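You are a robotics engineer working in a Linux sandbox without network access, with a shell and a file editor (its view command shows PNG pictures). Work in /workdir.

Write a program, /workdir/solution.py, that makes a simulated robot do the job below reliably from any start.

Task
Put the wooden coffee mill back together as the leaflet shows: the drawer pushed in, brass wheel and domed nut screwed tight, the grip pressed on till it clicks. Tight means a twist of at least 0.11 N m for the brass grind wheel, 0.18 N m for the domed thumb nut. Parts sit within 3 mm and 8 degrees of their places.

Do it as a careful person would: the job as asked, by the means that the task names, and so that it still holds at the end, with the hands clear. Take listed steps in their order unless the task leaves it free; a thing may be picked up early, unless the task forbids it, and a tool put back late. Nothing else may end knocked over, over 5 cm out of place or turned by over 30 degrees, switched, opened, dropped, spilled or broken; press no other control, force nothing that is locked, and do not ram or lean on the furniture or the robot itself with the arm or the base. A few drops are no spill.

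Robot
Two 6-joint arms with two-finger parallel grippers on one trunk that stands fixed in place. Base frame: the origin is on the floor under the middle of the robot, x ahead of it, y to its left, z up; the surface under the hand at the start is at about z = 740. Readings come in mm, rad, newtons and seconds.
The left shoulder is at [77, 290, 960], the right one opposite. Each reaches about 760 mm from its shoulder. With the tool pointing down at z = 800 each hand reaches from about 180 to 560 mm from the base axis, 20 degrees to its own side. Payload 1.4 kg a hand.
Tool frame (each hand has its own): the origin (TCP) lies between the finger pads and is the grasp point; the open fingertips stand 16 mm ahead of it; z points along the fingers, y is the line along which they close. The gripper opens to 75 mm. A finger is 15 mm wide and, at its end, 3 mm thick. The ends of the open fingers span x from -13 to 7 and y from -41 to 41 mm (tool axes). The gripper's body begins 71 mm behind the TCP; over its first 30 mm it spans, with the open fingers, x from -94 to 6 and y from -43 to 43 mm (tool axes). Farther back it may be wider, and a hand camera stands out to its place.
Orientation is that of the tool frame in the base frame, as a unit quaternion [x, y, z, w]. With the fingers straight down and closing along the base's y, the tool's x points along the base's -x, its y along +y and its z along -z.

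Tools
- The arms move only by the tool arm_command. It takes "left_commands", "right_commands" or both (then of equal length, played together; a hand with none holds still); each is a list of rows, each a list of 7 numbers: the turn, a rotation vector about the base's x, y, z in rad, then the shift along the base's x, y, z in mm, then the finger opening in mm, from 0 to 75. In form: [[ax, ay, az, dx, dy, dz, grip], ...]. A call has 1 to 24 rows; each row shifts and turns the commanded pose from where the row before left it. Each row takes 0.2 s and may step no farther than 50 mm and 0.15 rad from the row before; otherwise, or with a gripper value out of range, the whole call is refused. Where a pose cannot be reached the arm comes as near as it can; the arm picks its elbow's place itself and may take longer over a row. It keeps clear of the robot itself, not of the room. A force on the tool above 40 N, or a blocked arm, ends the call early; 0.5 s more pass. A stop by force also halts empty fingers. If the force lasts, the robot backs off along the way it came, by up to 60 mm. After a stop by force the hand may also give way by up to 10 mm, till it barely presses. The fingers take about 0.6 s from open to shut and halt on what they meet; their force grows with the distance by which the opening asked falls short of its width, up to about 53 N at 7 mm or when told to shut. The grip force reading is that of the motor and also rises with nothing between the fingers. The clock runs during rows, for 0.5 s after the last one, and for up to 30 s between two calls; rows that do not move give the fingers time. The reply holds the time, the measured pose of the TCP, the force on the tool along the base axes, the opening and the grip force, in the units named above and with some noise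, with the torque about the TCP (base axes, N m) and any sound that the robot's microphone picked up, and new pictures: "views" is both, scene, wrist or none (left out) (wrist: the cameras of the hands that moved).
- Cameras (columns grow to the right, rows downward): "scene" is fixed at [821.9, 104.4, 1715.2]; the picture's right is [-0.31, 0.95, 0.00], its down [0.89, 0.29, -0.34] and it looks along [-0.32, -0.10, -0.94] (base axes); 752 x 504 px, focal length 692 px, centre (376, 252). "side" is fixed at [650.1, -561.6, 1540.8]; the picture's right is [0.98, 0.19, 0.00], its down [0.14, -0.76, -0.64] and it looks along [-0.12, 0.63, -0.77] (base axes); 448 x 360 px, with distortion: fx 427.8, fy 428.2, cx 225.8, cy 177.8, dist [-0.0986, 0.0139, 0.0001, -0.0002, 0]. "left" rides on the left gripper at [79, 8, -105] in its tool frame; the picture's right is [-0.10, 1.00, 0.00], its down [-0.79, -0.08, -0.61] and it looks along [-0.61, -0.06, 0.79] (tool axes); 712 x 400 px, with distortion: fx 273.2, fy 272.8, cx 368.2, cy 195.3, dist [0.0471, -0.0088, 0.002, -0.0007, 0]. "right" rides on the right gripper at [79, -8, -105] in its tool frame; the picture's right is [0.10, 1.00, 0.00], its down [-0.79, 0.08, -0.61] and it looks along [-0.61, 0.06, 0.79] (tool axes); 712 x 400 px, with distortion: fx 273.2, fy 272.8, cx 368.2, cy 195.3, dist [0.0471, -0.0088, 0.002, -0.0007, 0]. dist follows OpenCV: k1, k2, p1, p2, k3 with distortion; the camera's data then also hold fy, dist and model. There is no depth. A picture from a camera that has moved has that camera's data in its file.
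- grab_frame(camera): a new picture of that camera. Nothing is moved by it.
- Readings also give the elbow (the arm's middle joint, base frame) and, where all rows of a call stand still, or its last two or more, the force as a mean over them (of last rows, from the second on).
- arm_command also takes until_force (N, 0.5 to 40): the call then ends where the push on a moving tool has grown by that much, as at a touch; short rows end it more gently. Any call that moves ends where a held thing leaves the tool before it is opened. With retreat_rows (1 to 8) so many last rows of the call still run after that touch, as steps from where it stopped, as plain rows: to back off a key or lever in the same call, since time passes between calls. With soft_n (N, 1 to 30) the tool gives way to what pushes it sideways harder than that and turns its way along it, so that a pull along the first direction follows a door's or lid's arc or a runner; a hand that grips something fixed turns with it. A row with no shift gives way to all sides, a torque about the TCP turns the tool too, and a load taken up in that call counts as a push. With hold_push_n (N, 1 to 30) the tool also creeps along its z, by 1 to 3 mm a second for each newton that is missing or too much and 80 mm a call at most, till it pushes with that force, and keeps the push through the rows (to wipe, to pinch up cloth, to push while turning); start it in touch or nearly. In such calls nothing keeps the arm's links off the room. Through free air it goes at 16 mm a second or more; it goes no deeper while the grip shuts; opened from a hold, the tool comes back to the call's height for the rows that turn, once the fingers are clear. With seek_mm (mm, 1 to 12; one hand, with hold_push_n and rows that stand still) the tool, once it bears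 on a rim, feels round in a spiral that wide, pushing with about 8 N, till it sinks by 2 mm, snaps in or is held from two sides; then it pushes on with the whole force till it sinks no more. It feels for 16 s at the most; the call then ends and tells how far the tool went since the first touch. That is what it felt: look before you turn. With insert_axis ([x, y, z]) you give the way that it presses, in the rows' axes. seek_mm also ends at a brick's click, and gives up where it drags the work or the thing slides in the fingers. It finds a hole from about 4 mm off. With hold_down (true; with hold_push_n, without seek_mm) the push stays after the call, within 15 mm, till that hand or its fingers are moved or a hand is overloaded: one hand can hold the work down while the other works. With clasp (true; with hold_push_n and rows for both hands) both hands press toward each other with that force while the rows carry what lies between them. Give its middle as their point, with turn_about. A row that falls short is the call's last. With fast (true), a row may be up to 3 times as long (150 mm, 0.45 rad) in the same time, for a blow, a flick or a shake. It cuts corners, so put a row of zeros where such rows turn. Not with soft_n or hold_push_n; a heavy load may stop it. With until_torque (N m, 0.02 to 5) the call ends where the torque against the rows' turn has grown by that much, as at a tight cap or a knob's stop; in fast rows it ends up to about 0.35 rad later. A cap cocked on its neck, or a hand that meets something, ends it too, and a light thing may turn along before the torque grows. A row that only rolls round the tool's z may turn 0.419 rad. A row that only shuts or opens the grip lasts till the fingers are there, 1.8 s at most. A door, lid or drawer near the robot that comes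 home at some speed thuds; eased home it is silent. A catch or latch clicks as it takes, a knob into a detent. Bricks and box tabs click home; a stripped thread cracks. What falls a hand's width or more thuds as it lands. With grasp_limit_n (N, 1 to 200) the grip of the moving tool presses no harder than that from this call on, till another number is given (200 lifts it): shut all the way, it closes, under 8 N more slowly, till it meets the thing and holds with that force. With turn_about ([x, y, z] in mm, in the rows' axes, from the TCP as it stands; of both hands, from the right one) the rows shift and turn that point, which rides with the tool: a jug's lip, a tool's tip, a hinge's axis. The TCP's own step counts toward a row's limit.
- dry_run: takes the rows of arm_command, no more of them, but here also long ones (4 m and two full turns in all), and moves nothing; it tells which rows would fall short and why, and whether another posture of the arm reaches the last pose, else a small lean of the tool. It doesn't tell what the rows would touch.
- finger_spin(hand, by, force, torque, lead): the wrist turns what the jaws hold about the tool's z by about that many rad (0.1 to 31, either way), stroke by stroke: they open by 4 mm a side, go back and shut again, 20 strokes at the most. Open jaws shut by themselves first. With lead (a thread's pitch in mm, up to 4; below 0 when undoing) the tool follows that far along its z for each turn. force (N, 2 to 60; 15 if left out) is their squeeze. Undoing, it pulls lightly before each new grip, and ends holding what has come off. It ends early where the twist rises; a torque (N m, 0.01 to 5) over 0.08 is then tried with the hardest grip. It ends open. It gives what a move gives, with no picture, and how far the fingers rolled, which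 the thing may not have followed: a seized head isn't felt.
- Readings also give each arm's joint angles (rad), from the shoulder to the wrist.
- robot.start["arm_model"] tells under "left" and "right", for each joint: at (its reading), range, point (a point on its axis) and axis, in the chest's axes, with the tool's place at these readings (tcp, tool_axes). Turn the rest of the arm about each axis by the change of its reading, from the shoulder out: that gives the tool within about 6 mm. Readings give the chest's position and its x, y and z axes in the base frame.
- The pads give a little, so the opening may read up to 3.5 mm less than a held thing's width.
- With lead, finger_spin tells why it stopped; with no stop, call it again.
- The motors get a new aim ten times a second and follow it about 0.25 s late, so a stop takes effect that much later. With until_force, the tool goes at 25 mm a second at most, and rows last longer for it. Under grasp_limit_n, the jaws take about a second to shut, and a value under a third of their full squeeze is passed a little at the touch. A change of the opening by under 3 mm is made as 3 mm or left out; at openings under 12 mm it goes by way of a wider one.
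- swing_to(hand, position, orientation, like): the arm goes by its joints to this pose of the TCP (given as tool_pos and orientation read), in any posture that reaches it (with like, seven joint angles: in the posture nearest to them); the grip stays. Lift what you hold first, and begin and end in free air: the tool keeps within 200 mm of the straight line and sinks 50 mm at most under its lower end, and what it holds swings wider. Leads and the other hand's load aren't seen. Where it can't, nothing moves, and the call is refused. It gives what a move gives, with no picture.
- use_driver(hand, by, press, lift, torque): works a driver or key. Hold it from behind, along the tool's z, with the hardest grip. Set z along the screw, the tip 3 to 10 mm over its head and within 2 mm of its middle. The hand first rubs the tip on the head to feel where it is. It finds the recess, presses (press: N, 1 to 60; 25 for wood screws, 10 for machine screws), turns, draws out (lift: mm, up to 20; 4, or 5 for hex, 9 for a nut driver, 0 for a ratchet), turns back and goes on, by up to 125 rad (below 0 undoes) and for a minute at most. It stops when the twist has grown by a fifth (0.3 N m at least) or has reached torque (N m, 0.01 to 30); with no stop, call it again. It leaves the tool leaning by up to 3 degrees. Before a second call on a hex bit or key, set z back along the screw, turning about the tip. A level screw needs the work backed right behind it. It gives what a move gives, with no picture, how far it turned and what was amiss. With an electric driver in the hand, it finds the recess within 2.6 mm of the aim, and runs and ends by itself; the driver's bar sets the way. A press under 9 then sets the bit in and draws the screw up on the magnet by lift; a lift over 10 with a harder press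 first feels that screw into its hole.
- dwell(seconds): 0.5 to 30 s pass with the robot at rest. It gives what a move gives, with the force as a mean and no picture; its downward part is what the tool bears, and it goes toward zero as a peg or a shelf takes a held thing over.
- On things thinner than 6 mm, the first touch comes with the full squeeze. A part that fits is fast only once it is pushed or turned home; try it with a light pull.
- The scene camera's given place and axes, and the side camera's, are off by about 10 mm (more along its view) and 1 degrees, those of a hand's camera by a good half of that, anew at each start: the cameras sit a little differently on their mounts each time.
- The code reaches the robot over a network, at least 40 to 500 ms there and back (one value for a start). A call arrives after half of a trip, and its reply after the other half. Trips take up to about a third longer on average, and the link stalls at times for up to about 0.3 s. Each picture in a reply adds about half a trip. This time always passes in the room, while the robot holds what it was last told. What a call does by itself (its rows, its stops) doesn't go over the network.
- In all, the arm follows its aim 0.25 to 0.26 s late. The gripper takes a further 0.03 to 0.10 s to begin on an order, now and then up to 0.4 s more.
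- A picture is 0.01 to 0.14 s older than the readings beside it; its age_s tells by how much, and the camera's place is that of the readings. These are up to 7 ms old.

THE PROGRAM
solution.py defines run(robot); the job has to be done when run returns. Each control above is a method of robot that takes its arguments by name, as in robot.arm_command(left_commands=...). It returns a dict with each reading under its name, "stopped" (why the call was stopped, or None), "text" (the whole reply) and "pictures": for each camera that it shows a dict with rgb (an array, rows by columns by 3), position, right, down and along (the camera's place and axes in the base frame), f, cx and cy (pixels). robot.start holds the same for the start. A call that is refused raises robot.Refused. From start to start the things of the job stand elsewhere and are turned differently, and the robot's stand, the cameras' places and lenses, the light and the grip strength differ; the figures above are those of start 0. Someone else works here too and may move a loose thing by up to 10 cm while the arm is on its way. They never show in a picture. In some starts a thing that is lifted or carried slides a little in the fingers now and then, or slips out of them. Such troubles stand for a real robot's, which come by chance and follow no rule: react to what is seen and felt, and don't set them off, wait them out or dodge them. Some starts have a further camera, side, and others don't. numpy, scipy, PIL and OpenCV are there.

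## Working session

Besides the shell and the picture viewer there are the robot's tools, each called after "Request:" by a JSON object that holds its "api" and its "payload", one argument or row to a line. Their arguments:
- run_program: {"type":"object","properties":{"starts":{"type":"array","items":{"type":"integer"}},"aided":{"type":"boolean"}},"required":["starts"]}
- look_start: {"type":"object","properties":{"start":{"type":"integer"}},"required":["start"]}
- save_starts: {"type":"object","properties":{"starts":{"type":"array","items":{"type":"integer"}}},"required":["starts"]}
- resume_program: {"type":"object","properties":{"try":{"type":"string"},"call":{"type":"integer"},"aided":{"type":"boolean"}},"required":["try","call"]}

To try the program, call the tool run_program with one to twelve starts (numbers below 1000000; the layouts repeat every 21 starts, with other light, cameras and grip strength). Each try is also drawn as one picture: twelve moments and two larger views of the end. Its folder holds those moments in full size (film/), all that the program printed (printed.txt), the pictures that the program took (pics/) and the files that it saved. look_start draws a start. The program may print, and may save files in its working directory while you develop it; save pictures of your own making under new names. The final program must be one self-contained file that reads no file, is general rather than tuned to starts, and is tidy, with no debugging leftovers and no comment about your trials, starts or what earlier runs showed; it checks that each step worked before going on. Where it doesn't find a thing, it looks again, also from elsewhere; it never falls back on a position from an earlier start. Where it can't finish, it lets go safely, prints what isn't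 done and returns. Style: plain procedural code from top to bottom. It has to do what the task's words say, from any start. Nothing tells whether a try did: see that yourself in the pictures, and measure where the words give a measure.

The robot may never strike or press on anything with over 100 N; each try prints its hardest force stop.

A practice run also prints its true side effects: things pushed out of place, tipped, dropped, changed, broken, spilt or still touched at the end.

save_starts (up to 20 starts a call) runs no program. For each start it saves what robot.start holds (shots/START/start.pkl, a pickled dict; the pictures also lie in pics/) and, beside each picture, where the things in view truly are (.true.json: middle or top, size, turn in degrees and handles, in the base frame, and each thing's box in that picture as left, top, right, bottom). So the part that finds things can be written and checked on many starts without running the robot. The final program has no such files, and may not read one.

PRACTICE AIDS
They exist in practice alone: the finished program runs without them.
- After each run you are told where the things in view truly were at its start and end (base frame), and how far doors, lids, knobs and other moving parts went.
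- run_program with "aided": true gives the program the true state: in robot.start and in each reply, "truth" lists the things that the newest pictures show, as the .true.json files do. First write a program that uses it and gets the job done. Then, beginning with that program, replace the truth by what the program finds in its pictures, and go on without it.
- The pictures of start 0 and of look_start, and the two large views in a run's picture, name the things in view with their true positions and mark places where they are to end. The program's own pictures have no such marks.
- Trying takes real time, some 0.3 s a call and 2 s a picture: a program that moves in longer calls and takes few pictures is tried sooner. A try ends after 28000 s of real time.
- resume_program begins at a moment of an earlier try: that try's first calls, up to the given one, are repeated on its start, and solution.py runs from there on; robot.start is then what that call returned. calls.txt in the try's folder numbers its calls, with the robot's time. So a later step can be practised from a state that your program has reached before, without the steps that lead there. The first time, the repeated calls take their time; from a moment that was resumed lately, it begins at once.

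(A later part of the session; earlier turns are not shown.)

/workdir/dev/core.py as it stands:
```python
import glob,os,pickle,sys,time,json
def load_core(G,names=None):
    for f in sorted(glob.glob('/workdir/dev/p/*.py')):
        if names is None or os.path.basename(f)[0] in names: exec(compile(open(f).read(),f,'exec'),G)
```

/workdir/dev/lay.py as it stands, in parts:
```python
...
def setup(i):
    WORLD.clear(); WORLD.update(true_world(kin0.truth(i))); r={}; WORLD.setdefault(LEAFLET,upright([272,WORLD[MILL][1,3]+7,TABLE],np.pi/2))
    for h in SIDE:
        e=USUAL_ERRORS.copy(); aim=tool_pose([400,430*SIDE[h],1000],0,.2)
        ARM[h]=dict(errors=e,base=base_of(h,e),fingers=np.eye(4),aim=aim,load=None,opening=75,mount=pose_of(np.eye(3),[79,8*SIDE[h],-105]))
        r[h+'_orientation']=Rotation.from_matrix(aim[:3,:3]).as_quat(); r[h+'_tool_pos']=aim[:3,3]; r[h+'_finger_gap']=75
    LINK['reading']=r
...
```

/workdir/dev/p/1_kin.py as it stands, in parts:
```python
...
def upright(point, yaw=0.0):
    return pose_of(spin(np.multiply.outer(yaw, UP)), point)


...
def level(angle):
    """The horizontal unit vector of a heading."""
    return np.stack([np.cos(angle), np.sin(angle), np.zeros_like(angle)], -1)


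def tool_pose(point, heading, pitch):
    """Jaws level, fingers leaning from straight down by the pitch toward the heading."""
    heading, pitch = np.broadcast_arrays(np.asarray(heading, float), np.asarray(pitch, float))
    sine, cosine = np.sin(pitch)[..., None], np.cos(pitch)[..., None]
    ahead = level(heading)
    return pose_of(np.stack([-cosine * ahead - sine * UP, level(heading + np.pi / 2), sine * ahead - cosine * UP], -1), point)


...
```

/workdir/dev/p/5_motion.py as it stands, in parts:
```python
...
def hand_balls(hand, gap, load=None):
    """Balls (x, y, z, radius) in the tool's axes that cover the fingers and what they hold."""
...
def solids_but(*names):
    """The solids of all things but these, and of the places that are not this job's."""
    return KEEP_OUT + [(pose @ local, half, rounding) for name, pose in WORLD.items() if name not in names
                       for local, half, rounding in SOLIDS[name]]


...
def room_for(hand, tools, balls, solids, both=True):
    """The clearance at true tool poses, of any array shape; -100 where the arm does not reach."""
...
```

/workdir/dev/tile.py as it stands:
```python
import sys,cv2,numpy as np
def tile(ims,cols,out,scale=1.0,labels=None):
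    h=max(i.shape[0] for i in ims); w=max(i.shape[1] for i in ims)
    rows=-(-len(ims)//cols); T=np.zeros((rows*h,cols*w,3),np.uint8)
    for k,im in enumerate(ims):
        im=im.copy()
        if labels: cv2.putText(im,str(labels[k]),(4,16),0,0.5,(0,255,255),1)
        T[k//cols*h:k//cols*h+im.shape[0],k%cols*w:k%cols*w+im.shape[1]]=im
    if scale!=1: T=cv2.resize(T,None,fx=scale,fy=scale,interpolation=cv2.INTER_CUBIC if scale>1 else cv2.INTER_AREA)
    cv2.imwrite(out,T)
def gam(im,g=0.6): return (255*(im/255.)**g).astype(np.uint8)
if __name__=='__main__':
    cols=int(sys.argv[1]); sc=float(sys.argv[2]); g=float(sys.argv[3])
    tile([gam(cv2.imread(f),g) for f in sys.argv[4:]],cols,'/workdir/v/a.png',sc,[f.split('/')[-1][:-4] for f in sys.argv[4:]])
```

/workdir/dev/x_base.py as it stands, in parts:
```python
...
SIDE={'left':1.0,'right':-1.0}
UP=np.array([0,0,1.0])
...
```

View /workdir/v/a.png

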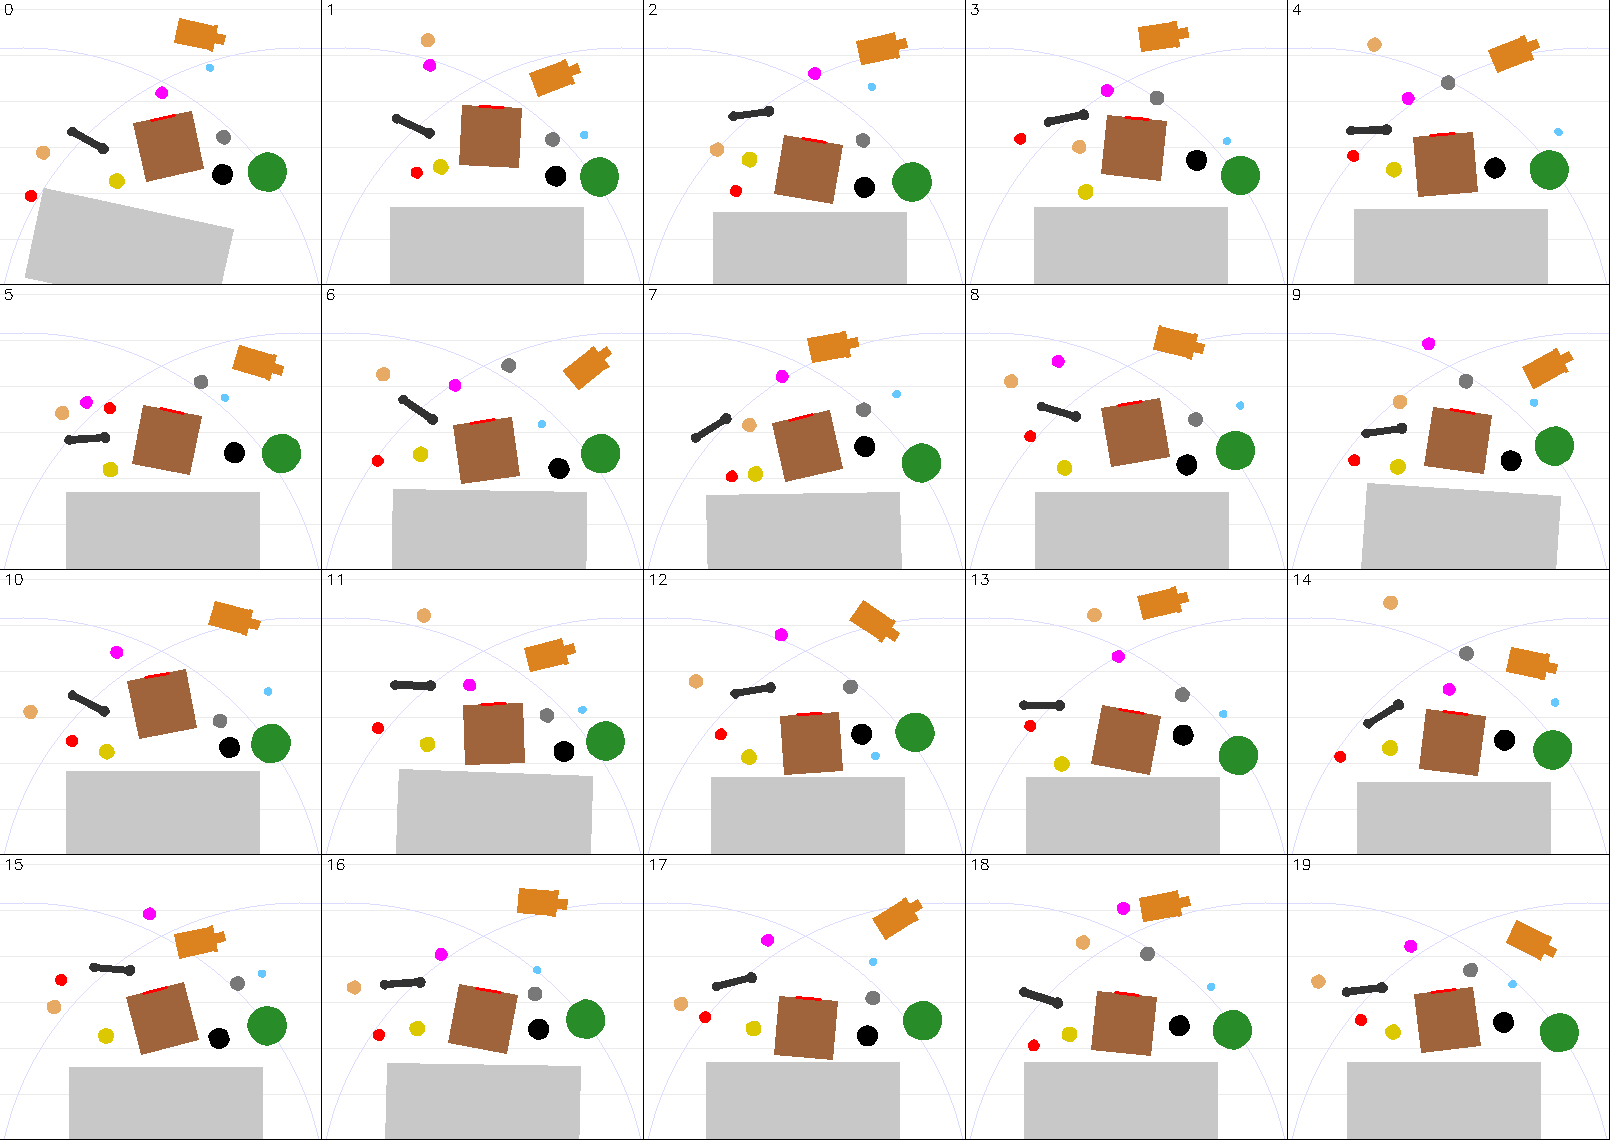

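```bash
cd /workdir/dev; cat > lay3.py <<'EOF'
from lay import *
JOINT_LOW[2]=0.36
for i,n in [(0,NUT),(2,NUT),(9,NUT),(11,NUT),(12,NUT),(13,NUT),(14,NUT),(15,NUT),(18,NUT),(13,GRIP),(14,GRIP)]:
    setup(i); c=WORLD[n][:3,3]; z,w={NUT:(9,26),GRIP:(26,29)}[n]
    for h in SIDE:
        d=c-ARM_ROOT*[1,SIDE[h],1]; az=np.arctan2(d[1],d[0]); out=f'{i} {n[-4:]} {c[:2]} {h[0]} rad {np.hypot(*d[:2]):.0f} az {np.degrees(az):.0f} lfy {WORLD[LEAFLET][1,3]:.0f}'
        if np.hypot(*d[:2])>730: continue
        H,P,Z=np.meshgrid(az+np.radians(np.arange(-60,61,3)),np.radians(np.arange(30,65,2)),[-4,0,3])
        T=tool_pose(c+(z+Z[...,None])*UP,H,P)@upright([1,0,-14])
        for lab,skip in (('all',[k for k in WORLD if k not in(MILL,LEAFLET)]),('noleaf',[k for k in WORLD if k!=MILL]),('nomill',[k for k in WORLD if k!=LEAFLET])):
            room=room_for(h,T,hand_balls(h,w+12),solids_but(*skip),False); k=np.unravel_index(room.argmax(),room.shape); out+=' | %s %.0f (%.0f,%.0f)'%(lab,room[k],np.degrees(H[k]),np.degrees(P[k]))
        H,P,Rl=np.meshgrid(az+np.radians(np.arange(-60,61,5)),np.radians(np.arange(30,75,4)),np.radians(np.arange(-130,131,13)))
        for ext in (0,20,35):
            T=tool_pose(c+[0,0,6]+level(az)*ext,H,P)@upright([0,0,0],Rl)@upright([0,0,-15])
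            room=room_for(h,T,hand_balls(h,0),solids_but(*[k for k in WORLD if k not in(MILL,LEAFLET)]),False); k=np.unravel_index(room.argmax(),room.shape); out+=' | +%d %.0f (%.0f,%.0f,%.0f)'%(ext,room[k],np.degrees(H[k]),np.degrees(P[k]),np.degrees(Rl[k]))
        print(out)
EOF
time python3 lay3.py; python3 - <<'EOF'
import sys; sys.path.insert(0,'/workdir/dev')
from tile import *
import glob
f=sorted(glob.glob('/workdir/runs/003_start3/pics/*_scene.png'))[1:3]+['/workdir/runs/003_start3/pics/036_right.png','/workdir/runs/003_start3/pics/043_right.png']
tile([gam(cv2.imread(x),.8) for x in f],2,'/workdir/v/a.png')
EOF
```

```text
Traceback (most recent call last):
  File "/workdir/dev/lay3.py", line 14, in <module>
    T=tool_pose(c+[0,0,6]+level(az)*ext,H,P)@upright([0,0,0],Rl)@upright([0,0,-15])
                                             ~~~~~~~^^^^^^^^^^^^
  File "/workdir/dev/p/1_kin.py", line 16, in upright
    return pose_of(spin(np.multiply.outer(yaw, UP)), point)
                   ~~~~^^^^^^^^^^^^^^^^^^^^^^^^^^^^
  File "/workdir/dev/p/1_kin.py", line 12, in spin
    return Rotation.from_rotvec(vector).as_matrix()
           ~~~~~~~~~~~~~~~~~~~~^^^^^^^^
  File "scipy/spatial/transform/_rotation.pyx", line 1280, in scipy.spatial.transform._rotation.Rotation.from_rotvec
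ValueError: Expected `rot_vec` to have shape (3,) or (N, 3), got (12, 25, 21, 3)

real	0m0.647s
user	0m0.780s
sys	0m0.040s
```

View /workdir/v/a.png

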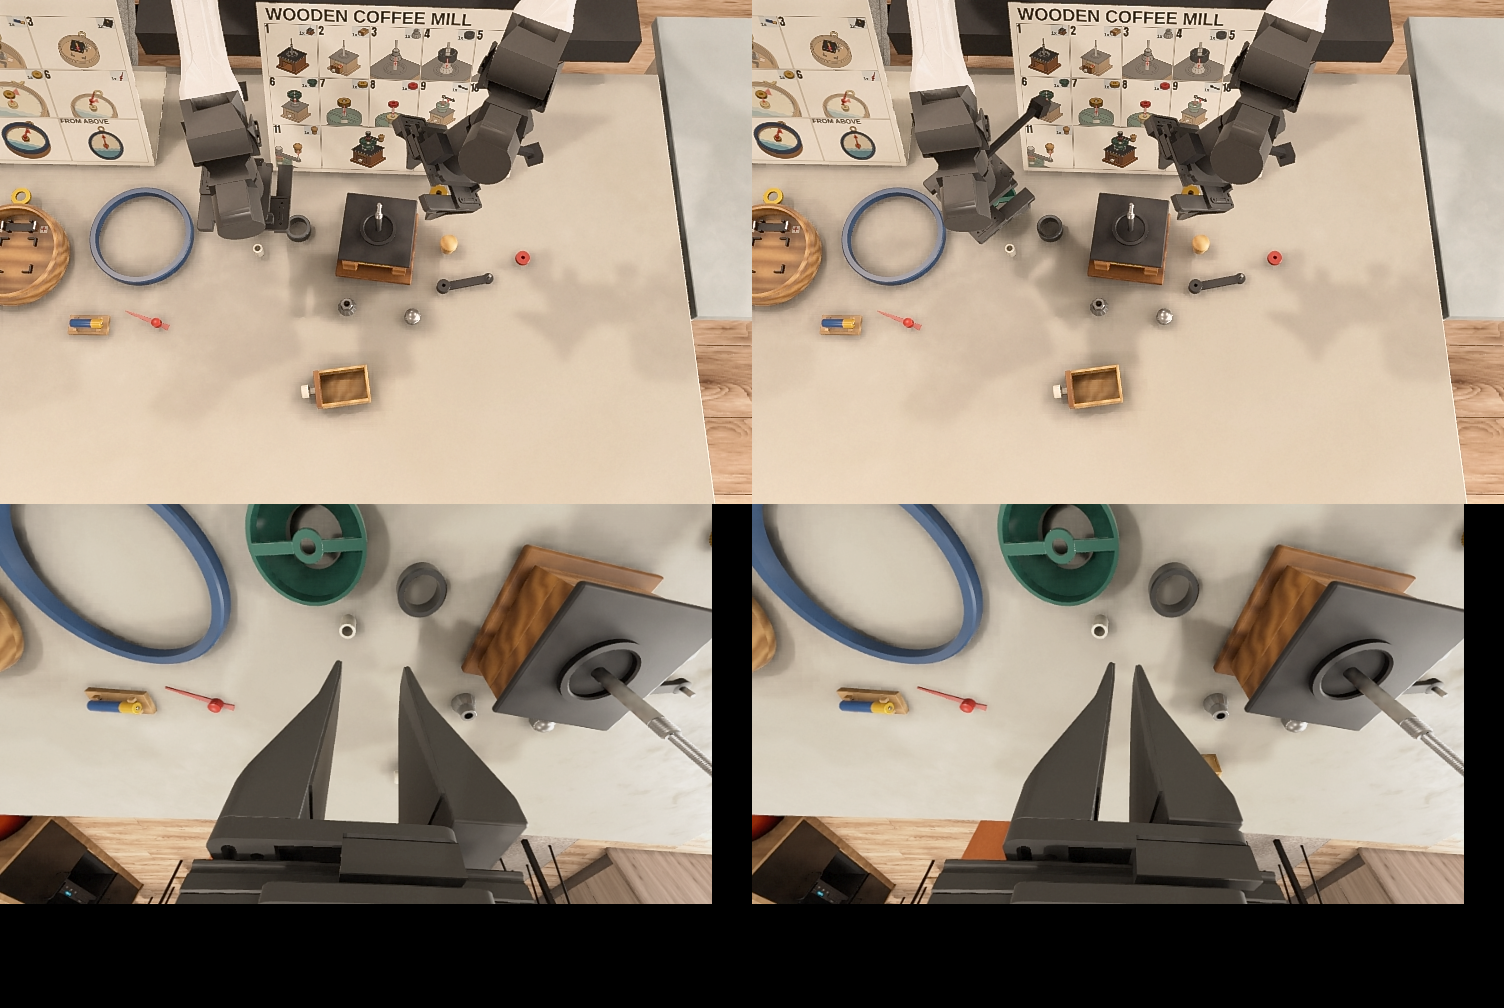

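```bash
cd /workdir/dev; python3 - <<'EOF'
s=open('p/1_kin.py').read()
s=s.replace("    return Rotation.from_rotvec(vector).as_matrix()\n","    return Rotation.from_rotvec(np.reshape(vector, (-1, 3))).as_matrix().reshape(np.shape(vector) + (3,))\n")
open('p/1_kin.py','w').write(s)
EOF
time python3 lay3.py
```

```text
0  nut [619.  -1.] l rad 635 az -28 lfy 70 | all -2 (-67,52) | noleaf 10 (-79,50) | nomill 14 (-31,44) | +0 4 (-48,50,-52) | +20 0 (-43,42,-130) | +35 1 (-28,46,-104)
0  nut [619.  -1.] r rad 634 az 28 lfy 70 | all -3 (37,34) | noleaf -3 (37,34) | nomill 15 (13,34) | +0 9 (73,62,78) | +20 9 (63,50,39) | +35 10 (58,46,117)
2  nut [661. -20.] l rad 681 az -28 lfy -10 | all -6 (-34,56) | noleaf 14 (-43,46) | nomill -6 (-34,56) | +0 6 (-58,54,-104) | +20 4 (-53,66,-78) | +35 -1 (-48,66,-91)
2  nut [661. -20.] r rad 663 az 25 lfy -10 | all 5 (31,52) | noleaf 15 (19,40) | nomill 5 (31,52) | +0 12 (5,50,91) | +20 1 (55,66,78) | +35 -3 (50,66,91)
9  nut [693.  45.] l rad 682 az -22 lfy -25 | all 2 (-52,52) | noleaf 14 (-37,46) | nomill 2 (-52,52) | +0 12 (-47,50,-91) | +20 12 (-42,54,-91) | +35 10 (-37,62,-78)
9  nut [693.  45.] r rad 721 az 29 lfy -25 | all -19 (38,58) | noleaf -6 (29,56) | nomill -19 (38,58) | +0 -18 (49,66,91) | +20 -19 (49,62,-104) | +35 -28 (44,74,-52)
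11  nut [571.  30.] l rad 578 az -28 lfy -24 | all 12 (-88,48) | noleaf 12 (-88,48) | nomill 15 (5,30) | +0 12 (-63,30,-91) | +20 12 (-68,42,-91) | +35 12 (-73,50,-91)
11  nut [571.  30.] r rad 608 az 33 lfy -24 | all -4 (69,36) | noleaf 3 (93,50) | nomill 15 (18,36) | +0 -3 (63,38,104) | +20 1 (78,50,-13) | +35 6 (48,42,104)
12  nut [680.  53.] l rad 667 az -22 lfy -6 | all 8 (-58,50) | noleaf 14 (-34,42) | nomill 8 (-58,50) | +0 12 (-42,42,-91) | +20 12 (-37,46,-91) | +35 12 (-37,54,-91)
12  nut [680.  53.] r rad 713 az 30 lfy -6 | all -20 (54,60) | noleaf -0 (27,54) | nomill -20 (54,60) | +0 -17 (75,74,-91) | +20 -20 (60,70,-52) | +35 -27 (60,74,-65)
13  nut [633.  20.] l rad 638 az -26 lfy 10 | all 14 (-35,44) | noleaf 15 (-38,34) | nomill 14 (-20,44) | +0 12 (-11,34,-91) | +20 12 (-6,42,-91) | +35 9 (-6,54,-65)
13  nut [633.  20.] r rad 656 az 29 lfy 10 | all 10 (41,50) | noleaf 15 (44,40) | nomill 10 (20,50) | +0 12 (14,42,91) | +20 7 (14,50,91) | +35 -1 (54,66,78)
14  nut [562.   1.] l rad 584 az -31 lfy -10 | all 9 (-88,48) | noleaf 11 (-91,44) | nomill 15 (-31,30) | +0 12 (-86,54,-91) | +20 12 (-81,58,-91) | +35 11 (-76,62,-78)
14  nut [562.   1.] r rad 585 az 31 lfy -10 | all 10 (85,50) | noleaf 15 (88,34) | nomill 15 (19,30) | +0 11 (71,58,78) | +20 11 (51,34,104) | +35 11 (41,34,104)
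15  nut [693.  26.] l rad 690 az -23 lfy -10 | all 1 (-50,52) | noleaf 14 (-26,48) | nomill 1 (-50,52) | +0 12 (-38,50,-91) | +20 12 (-38,58,-91) | +35 8 (-38,62,-91)
15  nut [693.  26.] r rad 712 az 27 lfy -10 | all -20 (15,56) | noleaf -0 (27,54) | nomill -20 (15,56) | +0 -12 (52,74,78) | +20 -18 (42,66,91) | +35 -18 (32,66,91)
18  nut [705.   9.] l rad 708 az -24 lfy 15 | all -18 (-27,52) | noleaf 5 (-24,52) | nomill -18 (-27,52) | +0 -8 (-74,74,65) | +20 -15 (-64,74,91) | +35 -18 (-39,70,52)
18  nut [705.   9.] r rad 715 az 26 lfy 15 | all -12 (44,58) | noleaf -6 (35,56) | nomill -12 (44,58) | +0 2 (41,66,78) | +20 -8 (31,62,104) | +35 -19 (51,70,-65)
13 grip [723.  72.] l rad 701 az -19 lfy 10 | all 2 (-49,58) | noleaf 27 (-19,50) | nomill 2 (-49,58) | +0 12 (-39,58,-91) | +20 7 (-34,62,-91) | +35 1 (-54,70,65)
14 grip [750. 128.] l rad 711 az -14 lfy -10 | all 17 (-26,54) | noleaf 17 (-26,54) | nomill 17 (-26,54) | +0 12 (-34,42,91) | +20 12 (-34,50,91) | +35 12 (-39,58,91)
real	0m12.339s
user	0m12.233s
sys	0m0.280s
```

```bash
cd /workdir/dev; ls -la . p; cat p/0_head.py p/1_kin.py
```

```text
.:
total 815620
drwxr-xr-x 3 agent agent      4096 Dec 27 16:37 .
drwxr-xr-x 9 agent agent      4096 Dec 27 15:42 ..
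-rw-r--r-- 1 agent agent       521 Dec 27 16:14 X.pkl
-rw-r--r-- 1 agent agent      5878 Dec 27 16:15 X2.pkl
-rw-r--r-- 1 agent agent       521 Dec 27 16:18 X3.pkl
-rw-r--r-- 1 agent agent      5628 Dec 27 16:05 ba.py
-rw-r--r-- 1 agent agent 300911915 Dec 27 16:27 cal4.pkl
-rw-r--r-- 1 agent agent       222 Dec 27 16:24 core.py
-rw-r--r-- 1 agent agent       271 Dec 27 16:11 crops.py
-rw-r--r-- 1 agent agent       660 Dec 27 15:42 e1.py
-rw-r--r-- 1 agent agent      1335 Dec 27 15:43 e2.py
-rw-r--r-- 1 agent agent      1263 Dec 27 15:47 e3.py
-rw-r--r-- 1 agent agent      1331 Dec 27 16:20 e4.py
-rw-r--r-- 1 agent agent      1169 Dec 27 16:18 g4.py
-rw-r--r-- 1 agent agent      1617 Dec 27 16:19 g5.py
-rw-r--r-- 1 agent agent       597 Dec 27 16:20 g6.py
-rw-r--r-- 1 agent agent       645 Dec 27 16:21 g7.py
-rw-r--r-- 1 agent agent       450 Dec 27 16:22 g8.py
-rw-r--r-- 1 agent agent      4673 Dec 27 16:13 geo.py
-rw-r--r-- 1 agent agent       527 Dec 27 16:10 geo0.py
-rw-r--r-- 1 agent agent      1291 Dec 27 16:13 geo1.py
-rw-r--r-- 1 agent agent      2409 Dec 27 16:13 geo2.py
-rw-r--r-- 1 agent agent      1601 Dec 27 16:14 geo3.py
-rw-r--r-- 1 agent agent      6975 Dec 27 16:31 geo5.py
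-rw-r--r-- 1 agent agent      3913 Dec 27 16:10 kfit.py
-rw-r--r-- 1 agent agent      1173 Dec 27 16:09 kfit2.py
-rw-r--r-- 1 agent agent      1934 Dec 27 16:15 kfit3.py
-rw-r--r-- 1 agent agent      1806 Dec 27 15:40 kin0.py
-rw-r--r-- 1 agent agent      2071 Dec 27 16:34 lay.py
-rw-r--r-- 1 agent agent       165 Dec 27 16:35 lay2.py
-rw-r--r-- 1 agent agent      1513 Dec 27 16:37 lay3.py
-rwxr-xr-x 1 agent agent       107 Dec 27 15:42 mk.sh
drwxr-xr-x 2 agent agent      4096 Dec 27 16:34 p
-rw-r--r-- 1 agent agent      6550 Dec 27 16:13 p_mesh.py
-rw-r--r-- 1 agent agent      1241 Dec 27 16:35 plot.py
-rw-r--r-- 1 agent agent       538 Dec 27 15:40 t1.py
-rw-r--r-- 1 agent agent      2724 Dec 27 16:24 t2.py
-rw-r--r-- 1 agent agent      1864 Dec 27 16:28 t3.py
-rw-r--r-- 1 agent agent      3493 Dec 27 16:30 t4.py
-rw-r--r-- 1 agent agent       840 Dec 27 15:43 tile.py
-rw-r--r-- 1 agent agent 178021447 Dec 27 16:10 views.pkl
-rw-r--r-- 1 agent agent 178020886 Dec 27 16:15 views2.pkl
-rw-r--r-- 1 agent agent 178021447 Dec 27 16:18 views3.pkl
-rw-r--r-- 1 agent agent      4550 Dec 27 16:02 x_base.py
-rw-r--r-- 1 agent agent      3938 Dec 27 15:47 x_col.py
-rw-r--r-- 1 agent agent      1604 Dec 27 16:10 zoom.py

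p:
total 60
drwxr-xr-x 2 agent agent  4096 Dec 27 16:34 .
drwxr-xr-x 3 agent agent  4096 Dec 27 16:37 ..
-rw-r--r-- 1 agent agent  1744 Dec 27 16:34 0_head.py
-rw-r--r-- 1 agent agent  6105 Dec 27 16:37 1_kin.py
-rw-r--r-- 1 agent agent  7387 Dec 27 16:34 2_mesh.py
-rw-r--r-- 1 agent agent 11803 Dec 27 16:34 3_vision.py
-rw-r--r-- 1 agent agent  7284 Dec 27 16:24 4_calib.py
-rw-r--r-- 1 agent agent  9789 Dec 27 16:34 5_motion.py
"""Puts the wooden coffee mill together with two arms."""
import cv2
import numpy as np
from scipy import linalg, ndimage, sparse
from scipy.sparse.csgraph import connected_components
from scipy.spatial.distance import cdist
from scipy.spatial.transform import Rotation

# Lengths are in mm, angles in rad, forces in N.
UP = np.array([0.0, 0.0, 1.0])
DEGREE = np.pi / 180
TABLE = 740.0
SIDE = {"left": 1.0, "right": -1.0}
OTHER = {"left": "right", "right": "left"}

ARM_ROOT = np.array([60.0, 300.0, 960.0])
UPPER_ARM, FOREARM, TOOL_AHEAD, TOOL_ASIDE = 264.0, np.hypot(245, 60), 166.3, 44.0
JOINT_LOW = np.array([-1.2, -1.5, 0.45, -1.48, -1.48, -2.0])
JOINT_HIGH = np.array([1.2, 2.0, 3.0, 1.48, 1.48, 2.0])

# What an arm's readings leave out: where each kind of error lies in the vector, its usual value and its spread.
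OFFSET, SAG, PLAY, MOUNT, BASE = (slice(k, k + 6) for k in range(0, 30, 6))
USUAL_ERRORS = np.r_[np.zeros(6), np.array([0, 0.045, 0.035, 0.32, 0.37, 0]) * DEGREE,
                     -0.37, -0.04, -0.04, -0.03, -0.12, -0.14, np.zeros(6), 0, 0, 0, 0, -0.9 * DEGREE, 0]
ERROR_SPREAD = np.r_[np.array([1, 1, 1, 4, 2.5, 3]) * DEGREE, np.array([1e-3, 0.012, 0.02, 0.06, 0.1, 1e-3]) * DEGREE,
                     0.1, 0.03, 0.03, 0.03, 0.03, 0.05, 7, 4, 7, np.full(3, 0.4 * DEGREE),
                     12, 4, 6, np.array([0.2, 0.2, 0.01]) * DEGREE]
POSE_SLACK = np.r_[0.35, 0.6, 0.35, np.full(3, 0.07 * DEGREE)]

ARM = {}       # per hand: calibration, last command and what it holds
WORLD = {}     # per thing: its pose in the room
LINK = {}      # the robot and its newest readings


EDGE_NOISE = 0.7
USUAL_LAG = np.array([0.0, 0.0, 10.0])


class Trouble(Exception):
    """A step of the job that could not be done."""


# ---------------------------------------------------------------- poses

def pose_of(turn=np.eye(3), shift=(0, 0, 0)):
    """A 4 x 4 pose, or a stack of them."""
    turn, shift = np.asarray(turn, float), np.asarray(shift, float)
    pose = np.zeros(np.broadcast_shapes(turn.shape[:-2], shift.shape[:-1]) + (4, 4))
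    pose[..., :3, :3], pose[..., :3, 3], pose[..., 3, 3] = turn, shift, 1
    return pose


def spin(vector):
    return Rotation.from_rotvec(np.reshape(vector, (-1, 3))).as_matrix().reshape(np.shape(vector) + (3,))


def upright(point, yaw=0.0):
    return pose_of(spin(np.multiply.outer(yaw, UP)), point)


def apply(pose, points):
    return np.asarray(points, float) @ pose[:3, :3].T + pose[:3, 3]


def shifted(pose, shift):
    return pose_of(pose[..., :3, :3], pose[..., :3, 3] + shift)


def nudged(pose, step):
    """The pose shifted by step[:3] and turned about its own origin by step[3:], both in room axes."""
    return pose_of(spin(step[..., 3:]) @ pose[..., :3, :3], pose[..., :3, 3] + step[..., :3])


def step_between(start, end):
    turn = Rotation.from_matrix(end[..., :3, :3] @ np.swapaxes(start[..., :3, :3], -1, -2))
    return np.concatenate([end[..., :3, 3] - start[..., :3, 3], turn.as_rotvec()], -1)


def swung(pose, point, angle):
    """The pose turned about the vertical through a point."""
    return upright(point, angle) @ shifted(pose, -np.asarray(point, float))


def yaw_of(pose):
    return np.arctan2(pose[..., 1, 0] - pose[..., 0, 1], pose[..., 0, 0] + pose[..., 1, 1])


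def lean_of(pose):
    return np.arccos(np.clip(pose[..., 2, 2], -1, 1))


def wrapped(angle, period=2 * np.pi):
    return (angle + period / 2) % period - period / 2


def level(angle):
    """The horizontal unit vector of a heading."""
    return np.stack([np.cos(angle), np.sin(angle), np.zeros_like(angle)], -1)


def tool_pose(point, heading, pitch):
    """Jaws level, fingers leaning from straight down by the pitch toward the heading."""
    heading, pitch = np.broadcast_arrays(np.asarray(heading, float), np.asarray(pitch, float))
    sine, cosine = np.sin(pitch)[..., None], np.cos(pitch)[..., None]
    ahead = level(heading)
    return pose_of(np.stack([-cosine * ahead - sine * UP, level(heading + np.pi / 2), sine * ahead - cosine * UP], -1), point)


# ---------------------------------------------------------------- the arms

def chain(hand, joints):
    """Tool pose and link points for joints (azimuth, shoulder, elbow, wrist pitch, wrist swing, roll)."""
    azimuth, shoulder, elbow, wrist, swing, roll = np.moveaxis(np.asarray(joints, float)[..., None], -2, 0)
    out, across = level(azimuth[..., 0]), level(azimuth[..., 0] + np.pi / 2)

    def way(angle):
        return np.sin(angle) * out + np.cos(angle) * UP

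    root = ARM_ROOT * [1, SIDE[hand], 1] + 20 * out
    knee = root + UPPER_ARM * way(shoulder)
    bend = knee + 60 * way(shoulder + elbow - np.pi / 2)
    cuff = bend + 245 * way(shoulder + elbow)
    palm = cuff + 74 * way(shoulder + elbow + wrist)
    under = way(shoulder + elbow + wrist + np.pi / 2)
    z = np.cos(swing) * way(shoulder + elbow + wrist) + np.sin(swing) * across
    x = np.cos(roll) * under + np.sin(roll) * np.cross(z, under)
    tool = pose_of(np.stack([x, np.cross(z, x), z], -1), palm + TOOL_AHEAD * z + TOOL_ASIDE * x)
    return tool, (root, knee, bend, cuff, palm, under)


def unchain(hand, tool):
    """The joints that give a tool pose; out of reach, the elbow comes out straight."""
    x, z = tool[..., :3, 0], tool[..., :3, 2]
    palm = tool[..., :3, 3] - TOOL_AHEAD * z - TOOL_ASIDE * x - ARM_ROOT * [1, SIDE[hand], 1]
    azimuth = np.arctan2(palm[..., 1], palm[..., 0])
    out = level(azimuth)
    swing = np.arcsin(np.clip((z * level(azimuth + np.pi / 2)).sum(-1), -1, 1))
    pitch = np.arctan2((z * out).sum(-1), -z[..., 2])
    reach, rise = (palm * out).sum(-1) - 20 - 74 * np.sin(pitch), palm[..., 2] + 74 * np.cos(pitch)
    fold = np.arccos(np.clip((reach ** 2 + rise ** 2 - UPPER_ARM ** 2 - FOREARM ** 2) / (2 * UPPER_ARM * FOREARM), -1, 1))
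    shoulder = np.arctan2(reach, rise) - np.arctan2(FOREARM * np.sin(fold), UPPER_ARM + FOREARM * np.cos(fold))
    elbow = fold + np.arctan2(60, 245)
    under = -np.cos(pitch)[..., None] * out - np.sin(pitch)[..., None] * UP
    roll = np.arctan2((x * np.cross(z, under)).sum(-1), (x * under).sum(-1))
    return np.stack([azimuth, shoulder, elbow, np.pi - pitch - shoulder - elbow, swing, roll], -1)


def gravity_load(hand, joints):
    """The torque of the arm's own weight on each joint, in N m."""
    tool, (root, knee, bend, cuff, palm, _) = chain(hand, joints[..., None, :] + 1e-4 * np.eye(7, 6))
    energy = 9.81e-3 * (0.735 * (root + knee) + 0.49 * (bend + cuff) + 0.235 * (cuff + palm)
                        + 1.1 * palm + 73.5 * tool[..., :3, 2])[..., 2]
    return (energy[..., 6:] - energy[..., :6]) / 1e-4


def joint_error(errors, load, lag):
    """How far the links stand from the motors' readings: offset, sag under their weight, and play."""
    return errors[..., OFFSET] + errors[..., SAG] * load + errors[..., PLAY] * np.clip(lag, -0.008, 0.008)


def base_of(hand, errors):
    root = ARM_ROOT * [1, SIDE[hand], 1]
    return nudged(upright(root), errors[..., BASE]) @ upright(-root)


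def mount_of(hand, errors):
    return nudged(ARM[hand]["mount"], errors[..., MOUNT])


def true_tool(hand, joints, lag):
    """Where the fingers truly are when the motors read these joints and trail their aim by lag."""
    arm = ARM[hand]
    return arm["base"] @ chain(hand, joints + joint_error(arm["errors"], gravity_load(hand, joints), lag))[0] @ arm["fingers"]


def link_joints(hand, tool):
    """The angles of the links that put the fingers at a true pose."""
    return unchain(hand, np.linalg.inv(ARM[hand]["base"]) @ tool @ np.linalg.inv(ARM[hand]["fingers"]))


def motor_joints(hand, links):
    return links - joint_error(ARM[hand]["errors"], gravity_load(hand, links), 0.0)


def reachable(hand, links):
    motors = motor_joints(hand, links)
    return ((motors > JOINT_LOW) & (motors < JOINT_HIGH)).all(-1)
```

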